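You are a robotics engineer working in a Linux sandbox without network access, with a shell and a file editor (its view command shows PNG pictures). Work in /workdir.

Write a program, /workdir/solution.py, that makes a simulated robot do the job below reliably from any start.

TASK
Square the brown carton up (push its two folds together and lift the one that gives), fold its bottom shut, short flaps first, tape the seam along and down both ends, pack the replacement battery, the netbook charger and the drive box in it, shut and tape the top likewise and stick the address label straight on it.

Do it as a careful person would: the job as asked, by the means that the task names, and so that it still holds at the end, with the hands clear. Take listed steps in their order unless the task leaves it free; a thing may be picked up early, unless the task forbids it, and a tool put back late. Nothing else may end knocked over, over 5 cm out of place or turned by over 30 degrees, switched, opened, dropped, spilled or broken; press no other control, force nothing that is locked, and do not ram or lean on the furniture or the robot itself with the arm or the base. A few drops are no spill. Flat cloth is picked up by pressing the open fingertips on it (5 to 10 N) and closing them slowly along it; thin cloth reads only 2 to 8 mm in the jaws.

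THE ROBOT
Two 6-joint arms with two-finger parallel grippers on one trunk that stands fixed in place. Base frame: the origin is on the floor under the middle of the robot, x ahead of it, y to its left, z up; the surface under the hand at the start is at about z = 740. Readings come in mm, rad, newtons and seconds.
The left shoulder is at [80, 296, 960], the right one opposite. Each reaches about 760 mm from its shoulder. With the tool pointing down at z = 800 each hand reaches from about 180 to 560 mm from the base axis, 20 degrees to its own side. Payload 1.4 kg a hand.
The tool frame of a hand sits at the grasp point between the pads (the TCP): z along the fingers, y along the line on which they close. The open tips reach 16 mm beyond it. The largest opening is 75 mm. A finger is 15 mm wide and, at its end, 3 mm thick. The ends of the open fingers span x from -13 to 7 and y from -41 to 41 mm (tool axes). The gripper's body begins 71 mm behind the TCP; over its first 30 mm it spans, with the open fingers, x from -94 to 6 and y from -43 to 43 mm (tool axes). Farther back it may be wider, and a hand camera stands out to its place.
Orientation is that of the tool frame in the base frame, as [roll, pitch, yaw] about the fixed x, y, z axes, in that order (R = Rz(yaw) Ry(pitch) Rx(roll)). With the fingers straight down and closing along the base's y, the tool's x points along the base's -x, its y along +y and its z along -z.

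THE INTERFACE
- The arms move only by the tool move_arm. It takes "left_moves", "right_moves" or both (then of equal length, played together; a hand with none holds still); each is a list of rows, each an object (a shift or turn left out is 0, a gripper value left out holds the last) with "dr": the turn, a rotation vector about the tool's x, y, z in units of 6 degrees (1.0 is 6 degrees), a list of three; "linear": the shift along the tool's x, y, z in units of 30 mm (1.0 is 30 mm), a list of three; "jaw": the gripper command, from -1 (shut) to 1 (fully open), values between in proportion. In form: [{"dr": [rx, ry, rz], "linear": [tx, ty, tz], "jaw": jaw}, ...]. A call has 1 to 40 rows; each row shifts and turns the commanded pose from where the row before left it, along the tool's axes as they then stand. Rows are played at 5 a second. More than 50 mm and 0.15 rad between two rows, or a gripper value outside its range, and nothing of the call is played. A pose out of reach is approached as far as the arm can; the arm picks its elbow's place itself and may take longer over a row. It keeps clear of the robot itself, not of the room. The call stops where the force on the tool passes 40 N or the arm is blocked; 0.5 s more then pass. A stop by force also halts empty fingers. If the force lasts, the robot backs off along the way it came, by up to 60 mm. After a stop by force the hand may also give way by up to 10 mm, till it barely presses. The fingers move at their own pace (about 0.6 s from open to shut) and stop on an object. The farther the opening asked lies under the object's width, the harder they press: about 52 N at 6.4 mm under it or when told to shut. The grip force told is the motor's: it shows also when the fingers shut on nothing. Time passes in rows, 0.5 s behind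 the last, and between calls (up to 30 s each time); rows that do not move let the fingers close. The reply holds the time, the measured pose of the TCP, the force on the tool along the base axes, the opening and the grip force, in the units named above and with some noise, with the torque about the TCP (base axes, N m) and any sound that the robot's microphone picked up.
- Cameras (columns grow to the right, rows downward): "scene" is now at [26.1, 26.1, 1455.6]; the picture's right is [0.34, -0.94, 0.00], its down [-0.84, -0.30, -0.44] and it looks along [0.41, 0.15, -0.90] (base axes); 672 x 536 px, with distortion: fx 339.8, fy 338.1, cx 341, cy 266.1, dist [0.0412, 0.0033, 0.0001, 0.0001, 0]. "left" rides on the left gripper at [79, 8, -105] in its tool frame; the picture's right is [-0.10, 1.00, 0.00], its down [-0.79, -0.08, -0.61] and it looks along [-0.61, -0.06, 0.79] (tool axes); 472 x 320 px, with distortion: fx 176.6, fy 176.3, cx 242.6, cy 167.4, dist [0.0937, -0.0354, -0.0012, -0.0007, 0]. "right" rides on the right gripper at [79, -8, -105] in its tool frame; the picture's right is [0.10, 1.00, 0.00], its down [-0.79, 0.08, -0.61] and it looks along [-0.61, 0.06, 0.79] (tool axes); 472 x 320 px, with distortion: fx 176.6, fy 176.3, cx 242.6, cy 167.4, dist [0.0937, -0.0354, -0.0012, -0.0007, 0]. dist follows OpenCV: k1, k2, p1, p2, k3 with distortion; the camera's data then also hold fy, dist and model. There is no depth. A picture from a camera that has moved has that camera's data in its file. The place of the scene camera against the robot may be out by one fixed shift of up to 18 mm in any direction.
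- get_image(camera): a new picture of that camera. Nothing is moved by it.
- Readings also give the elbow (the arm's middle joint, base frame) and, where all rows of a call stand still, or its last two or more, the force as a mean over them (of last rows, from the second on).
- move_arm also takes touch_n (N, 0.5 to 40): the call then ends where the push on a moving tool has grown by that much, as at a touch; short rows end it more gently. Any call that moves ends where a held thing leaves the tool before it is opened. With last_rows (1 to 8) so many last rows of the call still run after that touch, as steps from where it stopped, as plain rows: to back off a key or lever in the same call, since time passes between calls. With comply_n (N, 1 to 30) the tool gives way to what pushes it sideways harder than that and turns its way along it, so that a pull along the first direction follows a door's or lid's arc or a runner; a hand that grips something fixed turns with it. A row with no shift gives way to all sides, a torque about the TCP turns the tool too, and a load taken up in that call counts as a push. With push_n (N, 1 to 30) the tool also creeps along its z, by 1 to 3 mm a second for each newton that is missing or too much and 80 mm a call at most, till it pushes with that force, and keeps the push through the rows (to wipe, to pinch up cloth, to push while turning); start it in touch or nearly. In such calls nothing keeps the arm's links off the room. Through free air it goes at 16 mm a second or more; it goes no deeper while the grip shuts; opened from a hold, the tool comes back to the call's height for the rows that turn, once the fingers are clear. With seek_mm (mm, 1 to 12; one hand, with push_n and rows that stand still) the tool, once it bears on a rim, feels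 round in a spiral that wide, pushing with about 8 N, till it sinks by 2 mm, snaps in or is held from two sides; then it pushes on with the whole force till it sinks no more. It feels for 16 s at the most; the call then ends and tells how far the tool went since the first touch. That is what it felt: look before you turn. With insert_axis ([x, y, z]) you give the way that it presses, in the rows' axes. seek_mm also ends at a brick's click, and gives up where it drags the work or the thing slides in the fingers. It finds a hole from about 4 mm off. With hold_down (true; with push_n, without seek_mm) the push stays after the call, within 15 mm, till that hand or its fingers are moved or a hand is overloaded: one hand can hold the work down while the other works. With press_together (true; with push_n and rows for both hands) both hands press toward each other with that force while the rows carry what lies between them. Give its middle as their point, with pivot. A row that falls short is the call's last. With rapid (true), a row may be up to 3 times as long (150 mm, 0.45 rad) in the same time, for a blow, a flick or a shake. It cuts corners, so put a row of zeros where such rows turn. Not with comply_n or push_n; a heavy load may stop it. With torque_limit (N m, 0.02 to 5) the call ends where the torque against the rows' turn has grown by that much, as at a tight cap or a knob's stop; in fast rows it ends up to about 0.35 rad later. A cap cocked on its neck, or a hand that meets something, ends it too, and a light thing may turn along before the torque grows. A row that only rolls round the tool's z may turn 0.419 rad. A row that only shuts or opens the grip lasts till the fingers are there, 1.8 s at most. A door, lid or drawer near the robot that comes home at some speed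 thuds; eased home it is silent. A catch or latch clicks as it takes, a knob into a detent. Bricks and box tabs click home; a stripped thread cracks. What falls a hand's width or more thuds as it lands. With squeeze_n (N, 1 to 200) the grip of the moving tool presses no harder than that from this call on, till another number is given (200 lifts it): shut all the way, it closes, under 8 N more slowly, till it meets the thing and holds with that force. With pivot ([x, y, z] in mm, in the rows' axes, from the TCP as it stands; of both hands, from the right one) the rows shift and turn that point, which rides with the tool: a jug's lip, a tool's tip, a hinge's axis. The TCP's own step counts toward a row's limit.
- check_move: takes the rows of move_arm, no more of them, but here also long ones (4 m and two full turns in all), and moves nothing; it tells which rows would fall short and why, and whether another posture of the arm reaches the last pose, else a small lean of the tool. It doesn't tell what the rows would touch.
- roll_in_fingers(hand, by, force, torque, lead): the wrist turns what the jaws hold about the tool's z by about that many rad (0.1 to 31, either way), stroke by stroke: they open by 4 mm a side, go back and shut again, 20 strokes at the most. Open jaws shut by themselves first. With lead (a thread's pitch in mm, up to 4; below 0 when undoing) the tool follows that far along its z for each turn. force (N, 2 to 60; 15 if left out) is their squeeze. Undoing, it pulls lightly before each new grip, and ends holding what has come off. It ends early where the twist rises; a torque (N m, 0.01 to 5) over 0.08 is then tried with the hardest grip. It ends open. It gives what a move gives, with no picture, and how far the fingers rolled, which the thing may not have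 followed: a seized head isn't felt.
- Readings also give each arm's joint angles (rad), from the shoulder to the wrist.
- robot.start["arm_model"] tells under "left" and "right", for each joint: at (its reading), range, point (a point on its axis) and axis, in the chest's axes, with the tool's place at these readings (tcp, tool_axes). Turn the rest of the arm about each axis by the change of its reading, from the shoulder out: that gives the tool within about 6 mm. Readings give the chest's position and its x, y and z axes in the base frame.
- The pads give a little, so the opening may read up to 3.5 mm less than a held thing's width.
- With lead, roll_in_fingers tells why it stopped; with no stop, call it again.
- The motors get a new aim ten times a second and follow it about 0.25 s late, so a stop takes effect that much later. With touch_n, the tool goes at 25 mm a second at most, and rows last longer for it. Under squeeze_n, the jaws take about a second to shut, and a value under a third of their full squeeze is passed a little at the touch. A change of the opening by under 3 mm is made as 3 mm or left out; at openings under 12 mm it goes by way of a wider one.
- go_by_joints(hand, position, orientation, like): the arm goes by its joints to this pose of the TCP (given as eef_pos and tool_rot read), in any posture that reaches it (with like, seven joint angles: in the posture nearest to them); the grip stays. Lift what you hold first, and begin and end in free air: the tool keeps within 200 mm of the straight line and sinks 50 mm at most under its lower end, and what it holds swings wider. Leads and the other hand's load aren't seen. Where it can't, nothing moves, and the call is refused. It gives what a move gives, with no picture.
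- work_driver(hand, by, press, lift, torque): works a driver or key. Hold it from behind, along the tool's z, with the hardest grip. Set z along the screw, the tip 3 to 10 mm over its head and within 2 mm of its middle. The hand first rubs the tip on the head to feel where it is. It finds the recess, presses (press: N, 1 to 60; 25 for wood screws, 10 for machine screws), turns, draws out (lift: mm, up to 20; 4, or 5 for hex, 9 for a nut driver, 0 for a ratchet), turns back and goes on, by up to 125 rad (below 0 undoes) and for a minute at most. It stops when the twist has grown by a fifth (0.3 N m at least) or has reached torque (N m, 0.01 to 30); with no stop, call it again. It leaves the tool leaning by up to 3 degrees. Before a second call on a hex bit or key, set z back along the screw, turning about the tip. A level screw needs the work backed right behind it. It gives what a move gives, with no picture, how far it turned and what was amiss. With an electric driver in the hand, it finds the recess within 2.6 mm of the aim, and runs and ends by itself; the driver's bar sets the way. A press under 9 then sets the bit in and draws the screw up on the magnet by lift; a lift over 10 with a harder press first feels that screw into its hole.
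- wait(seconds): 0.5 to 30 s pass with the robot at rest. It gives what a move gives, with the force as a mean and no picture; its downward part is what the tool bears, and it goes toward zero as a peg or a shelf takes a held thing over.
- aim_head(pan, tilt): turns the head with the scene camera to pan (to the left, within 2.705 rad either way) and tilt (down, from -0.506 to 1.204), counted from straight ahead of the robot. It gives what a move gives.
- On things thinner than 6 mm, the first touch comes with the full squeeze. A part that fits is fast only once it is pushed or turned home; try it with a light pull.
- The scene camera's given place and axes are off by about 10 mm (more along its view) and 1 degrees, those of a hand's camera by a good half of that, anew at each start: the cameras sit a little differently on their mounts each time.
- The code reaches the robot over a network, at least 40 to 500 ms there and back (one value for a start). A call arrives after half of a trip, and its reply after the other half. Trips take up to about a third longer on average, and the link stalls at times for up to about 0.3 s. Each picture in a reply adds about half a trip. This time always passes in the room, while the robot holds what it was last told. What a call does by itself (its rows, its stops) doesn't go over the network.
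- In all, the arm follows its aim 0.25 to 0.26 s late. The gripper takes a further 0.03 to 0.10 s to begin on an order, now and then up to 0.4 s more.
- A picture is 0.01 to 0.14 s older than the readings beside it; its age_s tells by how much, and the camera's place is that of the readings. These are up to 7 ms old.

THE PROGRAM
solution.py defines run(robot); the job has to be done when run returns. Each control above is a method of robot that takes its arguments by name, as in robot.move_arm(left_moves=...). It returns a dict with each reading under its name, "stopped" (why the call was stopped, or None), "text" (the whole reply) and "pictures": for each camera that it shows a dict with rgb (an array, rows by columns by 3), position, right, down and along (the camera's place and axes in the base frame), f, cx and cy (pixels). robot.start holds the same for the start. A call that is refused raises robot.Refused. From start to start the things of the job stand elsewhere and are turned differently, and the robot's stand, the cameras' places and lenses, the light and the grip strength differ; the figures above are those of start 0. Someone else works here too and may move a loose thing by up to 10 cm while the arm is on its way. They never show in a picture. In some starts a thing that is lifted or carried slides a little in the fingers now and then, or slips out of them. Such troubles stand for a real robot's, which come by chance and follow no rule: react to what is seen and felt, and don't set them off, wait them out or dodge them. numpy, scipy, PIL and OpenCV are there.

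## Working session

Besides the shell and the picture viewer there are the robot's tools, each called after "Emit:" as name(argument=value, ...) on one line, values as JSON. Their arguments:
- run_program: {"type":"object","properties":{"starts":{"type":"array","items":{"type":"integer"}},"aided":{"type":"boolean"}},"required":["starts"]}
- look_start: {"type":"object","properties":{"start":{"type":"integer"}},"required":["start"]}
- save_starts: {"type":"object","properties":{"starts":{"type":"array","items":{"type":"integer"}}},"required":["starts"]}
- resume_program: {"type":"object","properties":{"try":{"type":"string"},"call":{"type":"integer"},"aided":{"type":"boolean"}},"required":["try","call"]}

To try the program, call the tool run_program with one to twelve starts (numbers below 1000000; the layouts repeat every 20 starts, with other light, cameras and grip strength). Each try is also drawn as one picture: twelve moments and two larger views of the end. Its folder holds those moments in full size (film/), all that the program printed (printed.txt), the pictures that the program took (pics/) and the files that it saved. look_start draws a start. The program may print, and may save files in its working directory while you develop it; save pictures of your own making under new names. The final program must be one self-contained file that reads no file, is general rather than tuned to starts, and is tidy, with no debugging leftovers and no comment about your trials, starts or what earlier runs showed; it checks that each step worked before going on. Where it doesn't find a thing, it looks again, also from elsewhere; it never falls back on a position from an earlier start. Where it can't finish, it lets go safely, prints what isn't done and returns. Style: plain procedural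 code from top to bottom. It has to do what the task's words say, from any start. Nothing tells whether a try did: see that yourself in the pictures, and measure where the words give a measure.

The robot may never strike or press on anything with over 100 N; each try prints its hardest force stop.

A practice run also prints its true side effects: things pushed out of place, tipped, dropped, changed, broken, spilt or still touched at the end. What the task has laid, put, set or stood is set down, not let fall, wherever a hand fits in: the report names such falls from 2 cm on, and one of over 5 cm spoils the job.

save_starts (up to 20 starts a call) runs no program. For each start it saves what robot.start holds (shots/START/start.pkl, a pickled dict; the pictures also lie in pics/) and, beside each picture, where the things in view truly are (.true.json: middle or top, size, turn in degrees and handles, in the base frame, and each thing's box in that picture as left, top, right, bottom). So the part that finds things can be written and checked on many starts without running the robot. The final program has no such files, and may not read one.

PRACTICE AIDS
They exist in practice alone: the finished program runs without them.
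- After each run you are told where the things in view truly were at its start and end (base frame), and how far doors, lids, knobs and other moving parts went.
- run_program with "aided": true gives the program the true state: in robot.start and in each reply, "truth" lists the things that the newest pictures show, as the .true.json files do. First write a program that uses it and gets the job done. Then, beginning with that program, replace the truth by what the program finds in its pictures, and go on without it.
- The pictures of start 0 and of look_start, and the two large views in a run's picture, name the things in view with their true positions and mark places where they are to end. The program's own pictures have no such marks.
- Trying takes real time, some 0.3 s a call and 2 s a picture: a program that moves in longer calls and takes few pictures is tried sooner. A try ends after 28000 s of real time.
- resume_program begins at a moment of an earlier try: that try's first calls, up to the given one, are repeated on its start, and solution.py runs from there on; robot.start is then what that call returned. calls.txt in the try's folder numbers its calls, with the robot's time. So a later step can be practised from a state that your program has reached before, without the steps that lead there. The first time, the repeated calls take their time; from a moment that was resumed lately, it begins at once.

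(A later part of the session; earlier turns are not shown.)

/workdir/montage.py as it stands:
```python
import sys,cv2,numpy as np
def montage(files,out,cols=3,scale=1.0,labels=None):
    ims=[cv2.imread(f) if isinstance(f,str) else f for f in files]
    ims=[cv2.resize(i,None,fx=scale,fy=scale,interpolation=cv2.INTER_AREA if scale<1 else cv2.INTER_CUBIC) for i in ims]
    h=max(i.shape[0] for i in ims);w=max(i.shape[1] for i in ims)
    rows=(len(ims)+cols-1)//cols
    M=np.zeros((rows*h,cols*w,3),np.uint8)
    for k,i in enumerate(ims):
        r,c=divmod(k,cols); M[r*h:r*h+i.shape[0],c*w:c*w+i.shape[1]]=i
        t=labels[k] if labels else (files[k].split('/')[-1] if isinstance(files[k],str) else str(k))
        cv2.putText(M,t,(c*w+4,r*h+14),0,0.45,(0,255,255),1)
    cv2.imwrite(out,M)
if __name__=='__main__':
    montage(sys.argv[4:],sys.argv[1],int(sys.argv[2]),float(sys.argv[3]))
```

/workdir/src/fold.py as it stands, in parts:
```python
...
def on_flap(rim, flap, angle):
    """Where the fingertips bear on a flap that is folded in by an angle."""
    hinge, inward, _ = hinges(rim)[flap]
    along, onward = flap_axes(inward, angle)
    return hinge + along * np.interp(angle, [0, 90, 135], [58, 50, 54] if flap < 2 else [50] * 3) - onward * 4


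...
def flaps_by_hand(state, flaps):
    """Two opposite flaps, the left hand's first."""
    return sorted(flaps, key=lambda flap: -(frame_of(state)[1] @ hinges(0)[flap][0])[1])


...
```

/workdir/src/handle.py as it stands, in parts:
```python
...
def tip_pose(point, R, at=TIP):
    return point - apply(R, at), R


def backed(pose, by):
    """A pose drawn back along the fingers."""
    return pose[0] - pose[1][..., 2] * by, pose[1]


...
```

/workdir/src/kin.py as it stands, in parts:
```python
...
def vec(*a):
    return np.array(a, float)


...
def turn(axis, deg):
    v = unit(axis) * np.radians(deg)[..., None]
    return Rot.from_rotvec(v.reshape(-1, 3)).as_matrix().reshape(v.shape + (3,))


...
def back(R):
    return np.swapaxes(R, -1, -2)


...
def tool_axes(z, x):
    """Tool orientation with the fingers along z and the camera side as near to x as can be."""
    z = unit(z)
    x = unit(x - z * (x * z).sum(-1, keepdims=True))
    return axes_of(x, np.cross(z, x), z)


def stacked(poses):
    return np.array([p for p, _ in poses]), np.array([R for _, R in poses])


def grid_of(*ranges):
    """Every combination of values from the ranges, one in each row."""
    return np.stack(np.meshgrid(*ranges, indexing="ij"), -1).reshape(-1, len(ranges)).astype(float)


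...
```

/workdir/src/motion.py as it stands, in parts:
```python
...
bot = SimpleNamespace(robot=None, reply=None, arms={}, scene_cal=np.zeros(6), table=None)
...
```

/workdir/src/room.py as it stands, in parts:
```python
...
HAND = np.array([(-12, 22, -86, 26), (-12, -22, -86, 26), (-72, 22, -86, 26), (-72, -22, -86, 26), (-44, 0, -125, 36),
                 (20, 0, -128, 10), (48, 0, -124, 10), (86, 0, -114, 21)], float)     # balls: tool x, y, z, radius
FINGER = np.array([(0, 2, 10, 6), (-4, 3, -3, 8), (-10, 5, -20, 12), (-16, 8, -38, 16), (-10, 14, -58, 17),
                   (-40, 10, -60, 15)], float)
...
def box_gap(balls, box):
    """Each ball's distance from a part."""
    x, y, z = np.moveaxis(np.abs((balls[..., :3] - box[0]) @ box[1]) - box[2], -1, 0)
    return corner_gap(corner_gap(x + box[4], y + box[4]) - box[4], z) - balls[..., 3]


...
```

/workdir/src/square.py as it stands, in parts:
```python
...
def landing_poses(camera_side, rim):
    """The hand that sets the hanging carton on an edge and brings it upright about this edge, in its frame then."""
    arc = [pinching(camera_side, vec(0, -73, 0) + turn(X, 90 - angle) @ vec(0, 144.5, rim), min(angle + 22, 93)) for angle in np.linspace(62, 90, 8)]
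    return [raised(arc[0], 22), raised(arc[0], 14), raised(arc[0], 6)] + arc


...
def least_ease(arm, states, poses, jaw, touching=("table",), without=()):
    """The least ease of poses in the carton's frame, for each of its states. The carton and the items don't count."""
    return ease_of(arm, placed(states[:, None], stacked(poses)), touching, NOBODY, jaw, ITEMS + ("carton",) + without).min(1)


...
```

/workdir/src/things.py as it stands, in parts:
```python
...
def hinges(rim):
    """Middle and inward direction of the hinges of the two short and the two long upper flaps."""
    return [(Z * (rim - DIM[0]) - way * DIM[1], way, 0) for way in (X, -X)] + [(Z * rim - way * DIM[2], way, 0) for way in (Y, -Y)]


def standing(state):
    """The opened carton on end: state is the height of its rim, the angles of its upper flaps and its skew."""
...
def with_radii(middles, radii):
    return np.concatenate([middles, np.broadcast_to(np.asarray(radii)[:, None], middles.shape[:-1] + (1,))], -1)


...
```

```bash
cd /workdir; cat src/vision.py src/survey.py
```

```text
# ---------------------------------------------------------------- seeing

# How brightness, green / blue and red / green change from a part of each kind to what lies round it.
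CONTRAST = np.array([(1.2, 0.6, 0.6), (-1.3, 0, 0), (0.8, 11, -18), (0.2, 0.6, -2), (0, 1.8, -0.5), (-2.5, 1.5, 0), (0, -1, -4.5)])


def view_from(reply, camera):
    picture = reply["pictures"][camera]
    rgb = cv2.GaussianBlur(picture["rgb"].astype(np.float32), (0, 0), 0.7) + 8
    view = SimpleNamespace(
        camera=camera, f=vec(picture["f"], picture.get("fy", picture["f"])), c=vec(picture["cx"], picture["cy"]),
        dist=np.array(picture.get("dist", [0.0] * 5)), position=np.array(picture["position"], float),
        axes=Rot.from_matrix(axes_of(picture["right"], picture["down"], picture["along"])).as_matrix(),
        colours=np.dstack([rgb.mean(2), np.log(rgb[..., 1] / rgb[..., 2]), np.log(rgb[..., 0] / rgb[..., 1])]),
        arms={side: (arm.q + flex(arm, arm.q), arm.width) for side, arm in bot.arms.items()}, nudge=np.zeros(6))
    if camera in SIDES:
        p, R = forward(camera, bot.arms[camera].q)[:2]
        view.position, view.axes = (view.position - p) @ R, R.T @ view.axes
    return view


def look(camera):
    call("wait", seconds=0.5)
    return view_from(call("get_image", camera=camera), camera)


def shifted(pose, by):
    return pose[0] + by[:3], Rot.from_rotvec(by[3:]).as_matrix() @ pose[1]


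def camera_pose(view):
    if view.camera == "scene":
        return shifted((view.position, view.axes), bot.scene_cal + view.nudge)
    cal = bot.arms[view.camera].cal
    p, R = true_pose(view.camera, view.arms[view.camera][0], cal)
    position, axes = shifted((view.position, view.axes), cal[9:])
    return shifted((p + R @ position, R @ axes), view.nudge)


def project(view, pose, points):
    d = (points - pose[0]) @ pose[1]
    x, y = np.moveaxis(d[..., :2] / np.maximum(d[..., 2:], 1e-3), -1, 0)
    k1, k2, p1, p2, k3 = view.dist
    r2 = np.minimum(x * x + y * y, 3.0)
    g = 1 + r2 * (k1 + r2 * (k2 + r2 * k3))
    bent = np.stack([x * g + 2 * p1 * x * y + p2 * (r2 + 2 * x * x), y * g + p1 * (r2 + 2 * y * y) + 2 * p2 * x * y], -1)
    return np.where(x[..., None] ** 2 + y[..., None] ** 2 < 4, view.c + view.f * bent, -99)


def sample(image, pixels, blank=0):
    at = pixels.reshape(-1, 2).astype(np.float32)
    padded = np.resize(at, (len(at) // 1000 + 1, 1000, 2))
    values = cv2.remap(image, padded, None, cv2.INTER_LINEAR, borderValue=blank)
    return values.reshape((-1,) + image.shape[2:])[:len(at)].reshape(pixels.shape[:-1] + image.shape[2:])


def hit_distance(eye, rays, box):
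    """How far along unit rays a box is met (infinite where it is not)."""
    start, way = (eye - box[0]) @ box[1], rays @ box[1] + 1e-9
    a, b = (-box[2] - start) / way, (box[2] - start) / way
    enter, leave = np.minimum(a, b).max(-1), np.maximum(a, b).min(-1)
    return np.where((enter < leave) & (leave > 0), enter, np.inf)


def open_pixels(view):
    """1 where the robot itself is not in the picture, else 0."""
    rows, columns = view.colours.shape[:2]
    grid = np.dstack(np.meshgrid(np.arange(1.5, columns, 4), np.arange(1.5, rows, 4)))
    flat = cv2.undistortPoints(((grid - view.c) / view.f).reshape(-1, 1, 2), np.eye(3), view.dist)[:, 0]
    eye, axes = camera_pose(view)
    rays = unit(np.c_[flat, np.ones(len(flat))]) @ axes.T
    balls = np.vstack([body(bot.arms[side], q, width, holds=()) for side, (q, width) in view.arms.items()])
    to = balls[:, :3] - eye
    balls, to = balls[size(to) > balls[:, 3] + 25], to[size(to) > balls[:, 3] + 25]
    clear = (rays @ to.T < np.sqrt(size(to) ** 2 - (balls[:, 3] + 2) ** 2)).all(1) & np.isinf(hit_distance(eye, rays, CHEST))
    mask = cv2.resize(clear.reshape(grid.shape[:2]).astype(np.float32), (columns, rows))
    return cv2.erode(mask, np.ones((7, 7)), borderValue=0)


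def silhouette(piece, eye, spacing):
    """Points round a part as it is seen from the eye, with the outward direction at each."""
    middle, axes, half, _, bevel = piece
    a = np.radians(np.arange(5.625, 360, 11.25))
    ring = np.c_[np.cos(a), np.sin(a)] * bevel + np.sign(np.c_[np.cos(a), np.sin(a)]) * (half[:2] - bevel)
    corners = middle + np.vstack([np.c_[ring, np.full(len(a), z)] for z in (-half[2], half[2])]) @ axes.T
    d = (corners - eye) @ tool_axes(middle - eye, vec(0.6, 0.7, 0.3))
    hull = cv2.convexHull((1000 * d[:, :2] / np.maximum(d[:, 2:], 1)).astype(np.float32), returnPoints=False)[:, 0]
    start, edge = corners[hull], corners[np.roll(hull, -1)] - corners[hull]
    ends = np.cumsum(size(edge))
    at = np.arange(spacing / 2, ends[-1], spacing)
    i = np.searchsorted(ends, at)
    points = start[i] + edge[i] * (1 - (ends[i] - at) / size(edge[i]))[:, None]
    outward = unit(np.cross(edge[i], points - eye))
    return points, outward * np.sign(((points - middle) * outward).sum(1))[:, None]


def outline(parts, eye, spacing, others=(), inner=False):
    """Visible edge points of a thing's parts: the points, their outward directions and the number of their part.

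    Edges of card that are seen against other card count only if inner is set; then it is also told which these are."""
    points, outward = zip(*[silhouette(piece, eye, spacing) for piece in parts])
    number = np.repeat(np.arange(len(parts)), [len(p) for p in points])
    points, outward = np.vstack(points), np.vstack(outward)
    kinds, faces = (np.array([piece[i] for piece in parts])[number] for i in (3, 1))
    rays, far = unit(points + 4 * outward - eye), size(points - eye)
    keep, within = kinds != UNSEEN, np.zeros(len(points), bool)
    for k, piece in enumerate(list(parts) + list(others)):
        met = hit_distance(eye, rays, (piece[0], piece[1], piece[2] - piece[4] * vec(0.12, 0.12, 0)))
        met[number == k] = np.inf
        flush = (np.abs(faces[:, :, 2] @ piece[1][:, 2]) > 0.95) & (met < far + 25)
        alike = (kinds == piece[3]) & np.isfinite(met)
        keep &= np.where(alike, inner & (kinds == CARD) & ~flush & (met > far - 5), met > far - 1)
        within |= alike
    return (points[keep], outward[keep], number[keep], within[keep])[:3 + inner]


def contrast(view, pose, parts, points, outward, number, mask, wood=None):
    """How much the picture looks like an edge at each point, from -1 to 1, and how far the point is in view."""
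    narrow = np.array([piece[2][:2].min() for piece in parts])[number, None]
    depth = np.minimum(narrow, 5 + narrow / 14)
    inside, outside = project(view, pose, points - outward * depth), project(view, pose, points + outward * np.maximum(depth, 6))
    inner, outer = sample(view.colours, inside, 1), sample(view.colours, outside, 1)
    weights, seen = CONTRAST[[parts[k][3] for k in number]], sample(mask, inside)
    fits = [np.clip((differ(inner, around) * weights).sum(-1), -1, 1) for around in (outer, outer if wood is None else wood)]
    return (fits[0] + fits[1]) / 2 * seen, seen


def differ(inner, outer):
    change = outer - inner
    change[..., 0] = np.log(np.maximum(outer[..., 0], 1) / np.maximum(inner[..., 0], 1))
    return change


def wood_colour(view, pose, mask):
    pixels = project(view, pose, np.dstack(np.meshgrid(np.arange(250, 620, 10.0), np.arange(-500, 280, 10.0), TABLE)).reshape(-1, 3))
    pixels = pixels[sample(mask, pixels) > 0.99]
    return np.median(sample(view.colours, pixels), axis=0) if len(pixels) > 600 else None


def other_parts(thing):
    return [piece for t in things.values() if t is not thing for piece in parts_of(t)]


def search(view, thing, xs, ys, yaws):
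    """Put the thing at that place within the ranges where the picture fits it best, and tell how well."""
    pose, mask, best = camera_pose(view), open_pixels(view), (-1.0, thing.state)
    for piece in other_parts(thing):
        cv2.fillConvexPoly(mask, project(view, pose, silhouette(piece, pose[0], 5)[0]).round().astype(np.int32), 0)
    wood = wood_colour(view, pose, mask)
    tiles = [np.array_split(np.arange(*span, 5.0), np.ceil((span[1] - span[0]) / 170)) for span in (xs, ys)]
    for tile in [np.dstack(np.meshgrid(x, y, 0.0)).reshape(-1, 3) for x in tiles[0] for y in tiles[1]]:
        middle = tile.mean(0)
        for yaw in yaws:
            parts = parts_of(thing, np.r_[middle[:2], yaw, thing.state[3:]])
            points, outward, number = outline(parts, pose[0], max(p[2].max() for p in parts) / 5)
            fit, seen = contrast(view, pose, parts, points + (tile - middle)[:, None], outward, number, mask, wood)
            score = fit.sum(1) / np.maximum(seen.sum(1), 0.7 * len(points))
            if score.max() > best[0]:
                best = score.max(), np.r_[tile[score.argmax(), :2], yaw, thing.state[3:]]
    thing.state = best[1]
    return best[0]


def edge_marks(view, thing, mask, reach):
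    """Where the picture shows the thing's edges, looking up to reach pixels from where they should be."""
    pose, parts = camera_pose(view), parts_of(thing)
    spacing = 4.5 * size(parts[0][0] - pose[0]) / view.f[0]
    edges = outline(parts, pose[0], spacing, other_parts(thing), True)
    points, outward, number, within = (one[sample(mask, project(view, pose, edges[0])) > 0.99] for one in edges)
    pixels = project(view, pose, points)
    along = unit(project(view, pose, points + unit(np.cross(outward, points - pose[0]))) - pixels)
    normal = along[:, ::-1] * vec(1, -1)
    normal *= np.sign(((project(view, pose, points + outward) - pixels) * normal).sum(1))[:, None]
    offsets = np.arange(-reach - 1, reach + 2)
    profile = sum(sample(view.colours, (pixels + k * along)[:, None] + offsets[:, None] * normal[:, None], 1) for k in (-1.5, 0, 1.5)) / 3
    change = profile[:, 2:] - profile[:, :-2]
    change[..., 0] /= maximum_filter1d(profile[..., 0], 9, axis=1)[:, 1:-1] + 1
    strength = (change * CONTRAST[[parts[k][3] for k in number], None].reshape(-1, 1, 3)).sum(-1)
    card = np.array([parts[k][3] == CARD for k in number], bool)
    strength[card] = np.maximum(strength[card] * ~within[card, None], 1.3 * np.abs(change[card, :, 0]))
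    peak = np.pad((strength[:, 1:-1] >= strength[:, :-2]) & (strength[:, 1:-1] >= strength[:, 2:]), ((0, 0), (1, 1)))
    k = np.clip((peak * strength * np.exp(-(offsets[1:-1] / reach) ** 2)).argmax(1), 1, 2 * reach - 1)
    before, top, after = (strength[np.arange(len(k)), k + i] for i in (-1, 0, 1))
    shift = k - reach + np.clip((before - after) / np.minimum(2 * (before - 2 * top + after), -1e-6), -1, 1)
    weight = np.clip((top - 0.08) / 0.25, 0, 1) * peak[np.arange(len(k)), k]
    own = np.array([(point - parts[k][0]) @ parts[k][1] for point, k in zip(points, number)]).reshape(-1, 3)
    return SimpleNamespace(own=own, number=number, pixels=pixels + shift[:, None] * normal, normal=normal, weight=weight)


def edge_errors(view, pose, parts, marks):
    middles, axes = (np.array([p[i] for p in parts])[marks.number] for i in (0, 1))
    return ((project(view, pose, middles + apply(axes, marks.own)) - marks.pixels) * marks.normal).sum(1)


def adjust(views, shown, free, reaches=(6, 4, 3), more=list):
    """Change the free arrays till the edges of the shown things lie where the views have them.

    Each entry of free is (array, expected values, their spread); more gives further errors to make small.
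    Tells the share of edges that fit in each view."""
    expected, spread = (np.concatenate([np.broadcast_to(f[i], f[0].shape) for f in free]) for i in (1, 2))

    def errors(x):
        for (array, _, _), values in zip(free, np.split(expected + x * spread, np.cumsum([len(f[0]) for f in free]))):
            array[:] = values
        parts = [parts_of(thing) for thing in shown]
        return [np.concatenate([edge_errors(view, pose, p, m) for p, m in zip(parts, row)])
                for view, pose, row in zip(views, map(camera_pose, views), marks)] + [np.ravel(more())]

    x = (np.concatenate([f[0] for f in free]) - expected) / spread
    for reach in reaches:
        marks = [[edge_marks(view, thing, mask, reach) for thing in shown] for view, mask in zip(views, map(open_pixels, views))]
        weights = [np.concatenate([m.weight for m in row]) for row in marks] + [np.full(np.size(more()), 30.0)]
        e = np.concatenate(errors(x))
        slope = np.column_stack([(np.concatenate(errors(x + 1e-3 * step)) - e) / 1e-3 for step in np.eye(len(x))])
        change = np.zeros(len(x))
        for scale in np.geomspace(reach, max(0.5, reach / 6), 8):
            w = np.concatenate(weights) / (1 + ((e + slope @ change) / scale) ** 2)
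            change = -np.linalg.solve(slope.T @ (slope * w[:, None]) + np.eye(len(x)), slope.T @ (e * w) + x)
        x = x + change
        left = errors(x)
    return [((np.abs(e) < 1) & (w > 0.2)).sum() / max(len(e), 20) for e, w in zip(left[:-1], weights)]

# ---------------------------------------------------------------- getting to know the table and the arms

# Where each thing may lie at the start: the ranges of x and y, and the turns to try.
PLACES = {"leaflet": ((640, 950), (-80, 380), range(-102, -77, 3)),
          "feeder": ((450, 830), (-420, 120), range(-132, -47, 7)),
          "gun": ((280, 660), (-640, -160), range(-35, 46, 5)),
          "carton": ((180, 580), (-240, 200), range(-126, -53, 3)),
          "drive box": ((170, 730), (-300, 520), range(0, 180, 12)),
          "battery": ((170, 730), (-300, 520), range(0, 180, 6)),
          "charger": ((170, 730), (-300, 520), range(0, 180, 12))}
MOUNT = {side: (vec(79, 8 * s, -105), axes_of(vec(-0.10 * s, 1, 0), vec(-0.79, -0.08 * s, -0.61), vec(-0.61, -0.06 * s, 0.79)))
         for side, s in zip(SIDES, (1, -1))}
APEXES = np.array([(5.5, 39.5, 16), (5.5, -39.5, 16)])       # the open fingertips as a hand's camera sees them
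ARM_SPREAD = np.r_[np.radians([1, 1, 1.2, 3, 1.5, 1.5]), 8, 8, 6, 6, 6, 6, np.radians([0.7, 0.7, 0.7])]
SCENE_SPREAD = np.r_[13, 13, 13, np.radians([1, 1, 1])]
NUDGE_SPREAD = np.r_[0.7, 0.7, 0.7, np.radians([0.12, 0.12, 0.12])]


def find_all():
    """Find every thing in the scene picture, turning the head for those that don't show."""
    found = []
    for pan, tilt in ((0, 1.0), (0.35, 0.9), (-0.35, 0.9), (0, 0.75)):
        call("aim_head", pan=pan, tilt=tilt)
        view = look("scene")
        for name in [name for name in PLACES if name not in found]:
            thing = new_thing(name, 0, 0, 0)
            if search(view, thing, *PLACES[name]) > 0.42:
                adjust([view], [thing], [(thing.state, thing.state.copy(), 15.0)])
                found.append(name)
            else:
                del things[name]
        if len(found) == len(PLACES):
            if pan or tilt != 1.0:
                call("aim_head", pan=0, tilt=1.0)
                view = look("scene")
            return view
    raise Trouble("not found: " + ", ".join(name for name in PLACES if name not in found))


def in_sight(arm, pose, targets):
    """Which targets the hand's camera sees from each pose, past the fingers, and how far away they are."""
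    (p, R), (position, axes) = pose, MOUNT[arm.side]
    d = (targets - (p + R @ position)[..., None, :]) @ (R @ axes)
    u, v = np.abs(d[..., 0]) / np.maximum(d[..., 2], 1), d[..., 1] / np.maximum(d[..., 2], 1)
    return (u < 1.05) & (v > -0.75) & ((v < -0.05) | ((u > 0.35 + v * 1.1) & (v < 0.6))), size(d)


def survey_poses(arm, targets, count):
    """Poses that differ much in their joint angles and that all show many of the targets."""
    q = np.random.default_rng(1).uniform([-0.3, -0.1, 0.6, -0.3, 0.6, -1.8], [1.3, 1.1, 2.1, 1.4, 2.55, 1.8], (12000, 6))
    p, R = true_pose(arm.side, q, arm.cal)
    seen, far = in_sight(arm, (p, R), targets)
    worth = (seen * np.minimum(1, 330 / far)).sum(1) * (ease_of(arm, (p, R)) > 40) * (p[:, 2] > 850)
    best = np.argsort(-worth)[:250]
    chosen = [best[0]]
    while len(chosen) < count:
        apart = size((q[best, None] - q[chosen]) * vec(2, 2, 2, 1.5, 1.5, 0.7)).min(1)
        chosen.append(best[np.argmax(apart * worth[best])])
    order = [chosen.pop(0)]
    while chosen:
        order.append(chosen.pop(int(np.argmin(size(q[chosen] - q[order[-1]])))))
    return list(zip(p[order], R[order]))


def align(view):
    """Nudge a hand's view so that the things lie where its picture has them."""
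    (eye, axes), mask = camera_pose(view), open_pixels(view)
    sweep = np.radians(np.arange(-8, 8.1, 1.0))
    turns = np.stack(np.meshgrid(sweep, sweep, sweep[2::3]), -1).reshape(-1, 3) @ axes.T
    score = 0
    for thing in things.values():
        parts = parts_of(thing)
        points, outward, number = outline(parts, eye, max(p[2].max() for p in parts) / 5, other_parts(thing))
        points = eye + (points - eye) @ Rot.from_rotvec(turns).as_matrix()
        score = score + (contrast(view, (eye, axes), parts, points, outward, number, mask)[0]).sum(1)
    view.nudge[3:] = turns[np.argmax(score)]
    adjust([view], list(things.values()), [(view.nudge, view.nudge.copy(), vec(12, 12, 12, 0.04, 0.04, 0.04))], (8, 6, 4, 3))


def apex_pixels(view):
    return project(view, shifted((view.position, view.axes), bot.arms[view.camera].cal[9:]), APEXES)


def seen_apexes(views):
    """Where several pictures of one hand's camera show its open fingertips."""
    bright = np.percentile([view.colours[..., 0] for view in views], 85, axis=0).astype(np.float32)
    found = []
    for at in apex_pixels(views[0]):
        grid = at + np.dstack(np.meshgrid(*[np.arange(-10, 10.1, 0.25)] * 2))
        patch = sample(bright, grid)
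        labels = cv2.connectedComponents((patch < (patch.min() + np.median(patch[:40])) / 2).astype(np.uint8))[1]
        finger = grid[labels == labels[-1, patch[-1].argmin()]]
        found.append(finger[finger[:, 1] < finger[:, 1].min() + 3].mean(0))
    return np.array(found)


def calibrate(scene, series):
    """Work out the true places of the cameras, the hands and the things together, from a series of views by each hand."""
    views, shown = [scene] + sum(series, []), list(things.values())
    for view in views[1:]:
        align(view)
    free = [(bot.scene_cal, 0, SCENE_SPREAD)] + [(arm.cal, 0, ARM_SPREAD) for arm in bot.arms.values()]
    free += [(thing.state, thing.state.copy(), 30.0) for thing in shown] + [(view.nudge, 0, NUDGE_SPREAD) for view in views[1:]]
    adjust(views, shown, free, (4, 5, 4))
    apexes = np.array([seen_apexes(one) for one in series])
    return adjust(views, shown, free, (4, 3), lambda: apexes - [apex_pixels(one[0]) for one in series])


def table_edges(view):
    """The x of the table's near edge and the y of its left edge, as far as the picture shows its wood."""
    pose, mask = camera_pose(view), open_pixels(view)
    xs, ys = np.arange(150, 620, 5.0), np.arange(600, -500, -5.0)
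    pixels = project(view, pose, np.dstack(np.meshgrid(xs, ys, TABLE)))
    change = differ(sample(view.colours, pixels, 1), wood_colour(view, pose, mask))
    wood = (np.abs(change) < vec(0.6, 0.25, 0.12)).all(-1) & (sample(mask, pixels) > 0.99)
    wood = cv2.morphologyEx(wood.astype(np.uint8), cv2.MORPH_OPEN, np.ones((5, 5)))
    return np.percentile(xs[wood.argmax(1)[wood.any(1)]], 35), np.percentile(ys[wood.argmax(0)[wood.any(0)]], 65)


def on_table(points):
    """How far from the table's edges points lie."""
    return np.minimum(points[..., 0] - bot.table[0], bot.table[1] - points[..., 1])


def survey():
    new_thing("all", 0, 0, 0, model=[part((450, 0, 0), (400, 700, 85), UNSEEN), part((800, 150, 133), (190, 300, 133), UNSEEN)])
    park(*bot.arms.values())
    del things["all"]
    scene, series = find_all(), []
    targets = [parts_of(things[name])[0][0] for name in ITEMS + ("feeder", "gun")] * 2
    origin, axes = frame_of(things["carton"].state)
    targets += [origin + axes @ vec(x, y, 5) for x in (-110, 250) for y in (-110, 110)]
    for arm in bot.arms.values():
        series.append([])
        for pose in survey_poses(arm, np.array(targets), 9):
            travel(arm, pose)
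            series[-1].append(look(arm.side))
        park(arm)
    if np.median(calibrate(scene, series)) < 0.4:
        raise Trouble("the cameras' pictures don't agree")
    for arm in bot.arms.values():
        arm.goal, arm.bias = pose_of(arm), np.zeros(6)
    bot.table = table_edges(scene)
```

```bash
cd /workdir; cat off.py layouts.py t14.py; cat src/kin.py | sed -n 1,114p | grep -n "JOINT_\|^def "
```

```text
for f in open('/workdir/parts.txt').read().split()+['debug']: exec(open(f'/workdir/src/{f}.py').read())
import sys,glob
from montage import montage
bot.arms={s:SimpleNamespace(side=s,bias=np.zeros(6),drive=np.zeros(6),cal=np.zeros(15),load=None,holds=(),push=np.zeros(3),point=TIP,jaw=40.,width=40.,q=vec(-0.95,0,1.25,1.2,np.pi/2,0)) for s in SIDES}
L,R=bot.arms['left'],bot.arms['right']
def load_view(path,camera=None,whole=True):
    d=pickle.load(open(path,'rb')); camera=camera or path[:-4].split('_')[-1]
    if whole and 'things' in d: set_world(d)
    else:
        for h,a in bot.arms.items(): vars(a).update({k:v for k,v in d['arms'][h].items() if k!='cal'})
    v=view_from({'pictures':{camera:d['p']}},camera); v.rgb=d['p']['rgb']; v.truth=d.get('truth'); return v
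def drawn(view,k=2,shown=None,crop=True):
    im=cv2.resize(view.rgb[:,:,::-1],None,fx=k,fy=k,interpolation=cv2.INTER_CUBIC); mask=open_pixels(view); pose=camera_pose(view); U=[]
    cs=cv2.findContours((cv2.resize(mask,None,fx=k,fy=k)>.99).astype('u1'),cv2.RETR_LIST,cv2.CHAIN_APPROX_SIMPLE)[0]; cv2.drawContours(im,cs,-1,(255,0,255),1)
    for t in shown or things.values():
        m=edge_marks(view,t,mask,3); e=edge_errors(view,pose,parts_of(t),m)
        for u,e_,w in zip(m.pixels+m.normal*e[:,None],e,m.weight):
            u=(u+.5)*k-.5; U.append(u); cv2.circle(im,tuple((u*16).astype(int)),14,(0,255,0) if abs(e_)<1 and w>.2 else (0,0,255),-1,cv2.LINE_AA,4)
    if crop and U: lo=np.maximum(np.min(U,0)-25,0).astype(int); hi=(np.max(U,0)+25).astype(int); im=im[lo[1]:hi[1],lo[0]:hi[0]]
    return im
def truth_of(run):
    T={}
    for f in sorted(glob.glob(f'/workdir/runs/{run}/*.pkl')):
        for t in pickle.load(open(f,'rb')).get('truth') or []: T[t['name']]=t
    return T
"""layouts as perceived in earlier runs"""
def layout(s):
    things.clear()
    for r in sorted(glob.glob('/workdir/runs/*_start*/ck_survey.pkl'))[::-1]:
        if int(r.split('start')[1].split('/')[0])%20==s:
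            d=pickle.load(open(r,'rb')); bot.table=d['bot']['table']
            for n,t in d['things'].items(): new_thing(n,*t['state'])
            return True
    if not os.path.exists(f'/workdir/tmp/ba{s}.pkl'): return False
    for n,st in pickle.load(open(f'/workdir/tmp/ba{s}.pkl','rb'))['states'].items(): new_thing(n.replace('flat ',''),*st)
    bot.table=(max(205,things['leaflet'].state[0]-600),things['leaflet'].state[1]+260); return True
def top_view(extra=(),label=''):
    k=.3; im=np.full((int(750*k),int(1150*k),3),255,np.uint8); px=lambda p:np.int32(np.round(np.c_[(500-p[:,1])*k,(850-p[:,0])*k]))
    cv2.polylines(im,[px(np.array([[bot.table[0],-700],[bot.table[0],bot.table[1]],[900,bot.table[1]]]))],0,(150,150,150)); cv2.polylines(im,[px(np.array([[160,-425],[160,425]]))],0,(0,0,0))
    for parts,col in [(parts_of(t),{'carton':(30,100,160),'gun':(0,0,255),'feeder':(0,140,0)}.get(n,(0,0,0))) for n,t in things.items()]+list(extra):
        for p in parts: cv2.polylines(im,[cv2.convexHull(px(balls_of([p])))],1,col,1)
    cv2.putText(im,label,(2,im.shape[0]-3),0,.38,(0,0,200)); return im
exec(open('off.py').read()); exec(open('layouts.py').read())
ims=[]
for s in map(int,sys.argv[2:]):
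    if not layout(s): continue
    print(s,end=' '); W,gr=work_place(); bot.work=W; S=squaring_place(); lie=SimpleNamespace(model=lying,state=np.r_[S,90]); F=folding_place(161)
    e,arm,cs,end=landing(S,F,115.5); print('   S',S,'F',F,folding_place(94),'land',round(e),arm.side,cs,end,round(short_flap_tools(np.r_[end,161])[0]))
    box=lambda st:parts_of(SimpleNamespace(model=[part(Z*40,(113,73,40),CARD)],state=st))
    del things['carton']
    ims.append(top_view([(parts_of(lie)[:1],(200,200,0)),(box(end),(200,0,200)),(box(W),(255,0,0))],str(s)))
pickle.dump(ims,open('tmp/ims'+sys.argv[1],'wb'))
13:JOINT_LO = np.array([-2.583, -1.536, 0.035, -1.536, 0.035, -2.059])
14:JOINT_HI = np.array([3.019, 2.059, 3.054, 1.536, 3.107, 2.059])
18:def vec(*a):
22:def size(v):
26:def unit(v):
30:def turn(axis, deg):
35:def rotvec(R):
39:def back(R):
43:def apply(R, v):
47:def axes_of(*columns):
51:def tool_axes(z, x):
58:def stacked(poses):
62:def grid_of(*ranges):
67:def about(k, angle):
76:def wrap(a):
80:def forward(side, q):
98:def inverse(side, p, R):
114:    return q, np.minimum(np.minimum(q - JOINT_LO, JOINT_HI - q).min(-1), (a + b - d) / 100)
```

```bash
cd /workdir; export OMP_NUM_THREADS=1 OPENBLAS_NUM_THREADS=1; cat > t18.py <<'E'
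exec(open('off.py').read())
bot.table=(200,600)
def short_ease(states,rim,jaw=40):
    out=[]
    for arm,flap in ((L,0),(R,1)):   # az 90: flap 0 is at -x of the frame
        best=np.full(len(states),-99.)
        flap=flaps_by_hand(np.r_[states[0],rim],(0,1))[arm is R]
        inward=hinges(0)[flap][1]
        for tilt in (15,25,35,45,55):
          for side in (-15,0,15):
            for cs in (1,-1):
                Rt=turn(X,side)@tool_axes(-Z*np.cos(np.radians(tilt))+inward*np.sin(np.radians(tilt)),inward*cs)
                Rt=turn(Rt[:,2],0)@Rt
                if side: continue
                poses=[tip_pose(on_flap(rim,flap,a),Rt) for a in (-20,0,45,90,148)]
                e=least_ease(arm,states,poses,jaw)
                # own clearance from the long flaps
                p,Rr=stacked(poses); finger=FINGER+vec(0,jaw/2,0,0); hb=np.vstack([finger[2:],finger[2:]*vec(1,-1,1,1),HAND])
                balls=with_radii(p[:,None]+hb[:,:3]@back(Rr),hb[:,3])
                gl=min(box_gap(balls,pc).min() for pc in standing([rim,90,90,0,0,0])[2*(2+(rim>120)):])
                inner=((balls[2:,:,:3]@-inward)-balls[2:,:,3]).min()
                if states is ST0: print(arm.side,tilt,cs,'gap long',gl.round(),'to middle',inner.round())
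                if gl>3 and inner>8 and tilt>20: best=np.maximum(best,e)
        out.append(best)
    return np.minimum(*out)
ST0=np.array([[350,0,90.]]); short_ease(ST0,161)
for rim in (161,94):
  for az in (60,75,90,105,120,135,150):
    print('rim',rim,'az',az)
    for x in (300,330,360,390,420,450):
        st=grid_of((x,),range(-120,181,40),(az,)).astype(float)
        s=short_ease(st,rim)
        land=np.max([least_ease(a,st+vec(0,0,d),landing_poses(cs,rim)[::5]+[backed(landing_poses(cs,rim)[-1],55)],24) for a in (L,R) for cs in (1,-1) for d in (-180,)],axis=0)
        print('  ',x,np.clip(s,-9,30).round().astype(int),np.clip(land,-9,30).round().astype(int))
E
python t18.py
```

```text
left 15 1 gap long 19.0 to middle -9.0
left 15 -1 gap long 19.0 to middle -8.0
left 25 1 gap long 19.0 to middle 17.0
left 25 -1 gap long 19.0 to middle 13.0
left 35 1 gap long 19.0 to middle 45.0
left 35 -1 gap long 19.0 to middle 35.0
left 45 1 gap long 21.0 to middle 72.0
left 45 -1 gap long 19.0 to middle 57.0
left 55 1 gap long 24.0 to middle 85.0
left 55 -1 gap long 20.0 to middle 73.0
right 15 1 gap long 19.0 to middle -9.0
right 15 -1 gap long 19.0 to middle -8.0
right 25 1 gap long 19.0 to middle 17.0
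right 25 -1 gap long 19.0 to middle 13.0
right 35 1 gap long 19.0 to middle 45.0
right 35 -1 gap long 19.0 to middle 35.0
right 45 1 gap long 21.0 to middle 72.0
right 45 -1 gap long 19.0 to middle 57.0
right 55 1 gap long 24.0 to middle 85.0
right 55 -1 gap long 20.0 to middle 73.0
rim 161 az 60
   300 [23 19 18 15 12  8  4 -9] [ 7  4 -9 -9 -9 -9  4  7]
   330 [13 12 11  9  6  3 -9 -9] [ 2 -9 -9 -9 -9 -9 -9  3]
   360 [ 0  2  2  1  0 -9 -9 -9] [-9 -9 -9 -9 -9 -9 -9 -9]
   390 [-9 -9 -9 -9 -9 -9 -9 -9] [-9 -9 -9 -9 -9 -9 -9 -9]
   420 [-9 -9 -9 -9 -9 -9 -9 -9] [-9 -9 -9 -9 -9 -9 -9 -9]
   450 [-9 -9 -9 -9 -9 -9 -9 -9] [-9 -9 -9 -9 -9 -9 -9 -9]
rim 161 az 75
   300 [30 30 30 30 26 21 16 11] [ 4 -9 -9 -9 -9  3  6  8]
   330 [30 30 30 29 24 19 14  9] [-9 -9 -9 -9 -9 -9  1  4]
   360 [30 30 30 24 20 15 10  5] [-9 -9 -9 -9 -9 -9 -9 -9]
   390 [30 30 25 19 15 11  6  1] [-9 -9 -9 -9 -9 -9 -9 -9]
   420 [30 26 17 12  8  4  0 -9] [-9 -9 -9 -9 -9 -9 -9 -9]
   450 [21 13  6  2 -9 -9 -9 -9] [-9 -9 -9 -9 -9 -9 -9 -9]
rim 161 az 90
   300 [24 30 30 30 30 30 24 19] [ 3 -9 -9 -9 -9 -9  3  6]
   330 [25 30 30 30 30 30 25 20] [-9 -9 -9 -9 -9 -9 -9  7]
   360 [25 30 30 30 30 30 25 19] [-9 -9 -9 -9 -9 -9 -9  2]
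   390 [23 30 30 30 30 30 23 18] [-9 -9 -9 -9 -9 -9 -9 -9]
   420 [21 27 30 30 30 27 21 15] [-9 -9 -9 -9 -9 -9 -9 -9]
   450 [17 23 30 30 30 23 17 10] [-9 -9 -9 -9 -9 -9 -9 -9]
rim 161 az 105
   300 [16 21 26 30 30 30 30 24] [ 6  3 -9 -9 -9 -9  4  7]
   330 [14 19 24 29 30 30 30 27] [ 1 -9 -9 -9 -9 -9 -9  2]
   360 [10 15 20 24 30 30 30 30] [-9 -9 -9 -9 -9 -9 -9 -9]
   390 [ 6 11 15 19 25 30 30 30] [-9 -9 -9 -9 -9 -9 -9 -9]
   420 [ 0  4  8 12 17 26 30 30] [-9 -9 -9 -9 -9 -9 -9 -9]
   450 [-9 -9 -9  2  6 13 21 14] [-9 -9 -9 -9 -9 -9 -9 -9]
rim 161 az 120
   300 [ 4  8 12 15 18 19 23 28] [ 4 -9 -9 -9 -9  4  7  9]
   330 [-9  3  6  9 11 12 13 17] [-9 -9 -9 -9 -9 -9  2  5]
   360 [-9 -9  0  1  2  2  0 -9] [-9 -9 -9 -9 -9 -9 -9 -9]
   390 [-9 -9 -9 -9 -9 -9 -9 -9] [-9 -9 -9 -9 -9 -9 -9 -9]
   420 [-9 -9 -9 -9 -9 -9 -9 -9] [-9 -9 -9 -9 -9 -9 -9 -9]
   450 [-9 -9 -9 -9 -9 -9 -9 -9] [-9 -9 -9 -9 -9 -9 -9 -9]
rim 161 az 135
   300 [-9 -9 -9 -9 -9 -9 -9 -9] [ 4 -9 -9 -9 -9  5  9 11]
   330 [-9 -9 -9 -9 -9 -9 -9 -9] [-9 -9 -9 -9 -9  2  6  8]
   360 [-9 -9 -9 -9 -9 -9 -9 -9] [-9 -9 -9 -9 -9 -9 -9  2]
   390 [-9 -9 -9 -9 -9 -9 -9 -9] [-9 -9 -9 -9 -9 -9 -9 -9]
   420 [-9 -9 -9 -9 -9 -9 -9 -9] [-9 -9 -9 -9 -9 -9 -9 -9]
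   450 [-9 -9 -9 -9 -9 -9 -9 -9] [-9 -9 -9 -9 -9 -9 -9 -9]
rim 161 az 150
   300 [-9 -9 -9 -9 -9 -9 -9 -9] [ 6  1 -9 -9 -9  1  6  9]
   330 [-9 -9 -9 -9 -9 -9 -9 -9] [ 3 -9 -9 -9 -9 -9  3  8]
   360 [-9 -9 -9 -9 -9 -9 -9 -9] [-9 -9 -9 -9 -9 -9 -9  5]
   390 [-9 -9 -9 -9 -9 -9 -9 -9] [-9 -9 -9 -9 -9 -9 -9 -9]
   420 [-9 -9 -9 -9 -9 -9 -9 -9] [-9 -9 -9 -9 -9 -9 -9 -9]
   450 [-9 -9 -9 -9 -9 -9 -9 -9] [-9 -9 -9 -9 -9 -9 -9 -9]
rim 94 az 60
   300 [14 14 14 14 14 13 13 13] [30 27 22 16 18 23 27 29]
   330 [30 30 30 30 27 23 19 15] [25 21 16  7 11 17 22 26]
   360 [23 24 24 24 20 16 13  8] [19 14  6 -9  1 10 15 21]
   390 [ 8 12 15 16 15  9  3 -9] [10  3 -9 -9 -9 -9  7 14]
   420 [-9 -9  1  4  5  4 -9 -9] [-9 -9 -9 -9 -9 -9 -9  5]
   450 [-9 -9 -9 -9 -9 -9 -9 -9] [-9 -9 -9 -9 -9 -9 -9 -9]
rim 94 az 75
   300 [30 30 30 30 30 30 30 30] [27 23 18 10 12 20 25 30]
   330 [30 30 30 30 30 30 30 30] [22 17 10 -9  7 15 24 27]
   360 [30 30 30 30 30 30 30 26] [15  9 -9 -9  8 14 19 21]
   390 [30 30 30 30 30 30 26 21] [ 6 -9 -9 -9 -9  5 11 14]
   420 [30 30 30 30 29 26 20 14] [-9 -9 -9 -9 -9 -9 -9  4]
   450 [30 30 27 24 21 19 15 11] [-9 -9 -9 -9 -9 -9 -9 -9]
rim 94 az 90
   300 [30 30 30 30 30 30 30 30] [26 21 14  4 14 21 26 29]
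   330 [30 30 30 30 30 30 30 30] [20 15  6 -9  6 15 20 24]
   360 [30 30 30 30 30 30 30 30] [14  6 -9 -9 -9  6 14 18]
   390 [30 30 30 30 30 30 30 30] [ 8 -9 -9 -9 -9 -9  8 17]
   420 [30 30 30 30 30 30 30 30] [ 6 -9 -9 -9 -9 -9  6 10]
   450 [30 30 30 30 30 30 30 30] [-9 -9 -9 -9 -9 -9 -9 -9]
rim 94 az 105
   300 [30 30 30 30 30 30 30 30] [25 20 12 10 18 23 27 30]
   330 [30 30 30 30 30 30 30 30] [24 15  7 -9 10 17 22 25]
   360 [30 30 30 30 30 30 30 30] [19 14  8 -9 -9  9 15 19]
   390 [26 30 30 30 30 30 30 30] [11  5 -9 -9 -9 -9  6 11]
   420 [20 26 29 30 30 30 30 30] [-9 -9 -9 -9 -9 -9 -9 -9]
   450 [15 19 21 24 27 30 30 30] [-9 -9 -9 -9 -9 -9 -9 -9]
rim 94 az 120
   300 [13 13 14 14 14 14 14 14] [27 23 18 16 22 27 30 30]
   330 [19 23 27 30 30 30 30 30] [22 17 11  7 16 21 25 27]
   360 [13 16 20 24 24 24 23 22] [15 10  1 -9  6 14 19 22]
   390 [ 3  9 15 16 15 12  8 -9] [ 7 -9 -9 -9 -9  3 10 14]
   420 [-9  4  5  4  1 -9 -9 -9] [-9 -9 -9 -9 -9 -9 -9  3]
   450 [-9 -9 -9 -9 -9 -9 -9 -9] [-9 -9 -9 -9 -9 -9 -9 -9]
rim 94 az 135
   300 [-9 -9 -9 -9 -9 -9 -9 -9] [27 21 15 14 21 26 30 30]
   330 [-1 -1  0  0  0  0 -9 -9] [23 17  7  8 17 23 28 30]
   360 [-9 -9 -9  1 -9 -9 -9 -9] [18 10 -9  1 12 19 23 25]
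   390 [-9 -9 -9 -9 -9 -9 -9 -9] [11  1 -9 -9  3 11 15 18]
   420 [-9 -9 -9 -9 -9 -9 -9 -9] [ 2 -9 -9 -9 -9 -9  4  9]
   450 [-9 -9 -9 -9 -9 -9 -9 -9] [-9 -9 -9 -9 -9 -9 -9 -9]
rim 94 az 150
   300 [-9 -9 -9 -9 -9 -9 -9 -9] [25 24 17 11 18 24 28 30]
   330 [-9 -9 -9 -9 -9 -9 -9 -9] [20 20 12  6 15 21 25 29]
   360 [-9 -9 -9 -9 -9 -9 -9 -9] [13 15  5 -9  9 17 22 26]
   390 [-9 -9 -9 -9 -9 -9 -9 -9] [ 4  8 -9 -9  1 11 17 22]
   420 [-9 -9 -9 -9 -9 -9 -9 -9] [-9 -9 -9 -9 -9  1 10 15]
   450 [-9 -9 -9 -9 -9 -9 -9 -9] [-9 -9 -9 -9 -9 -9 -9  3]
```

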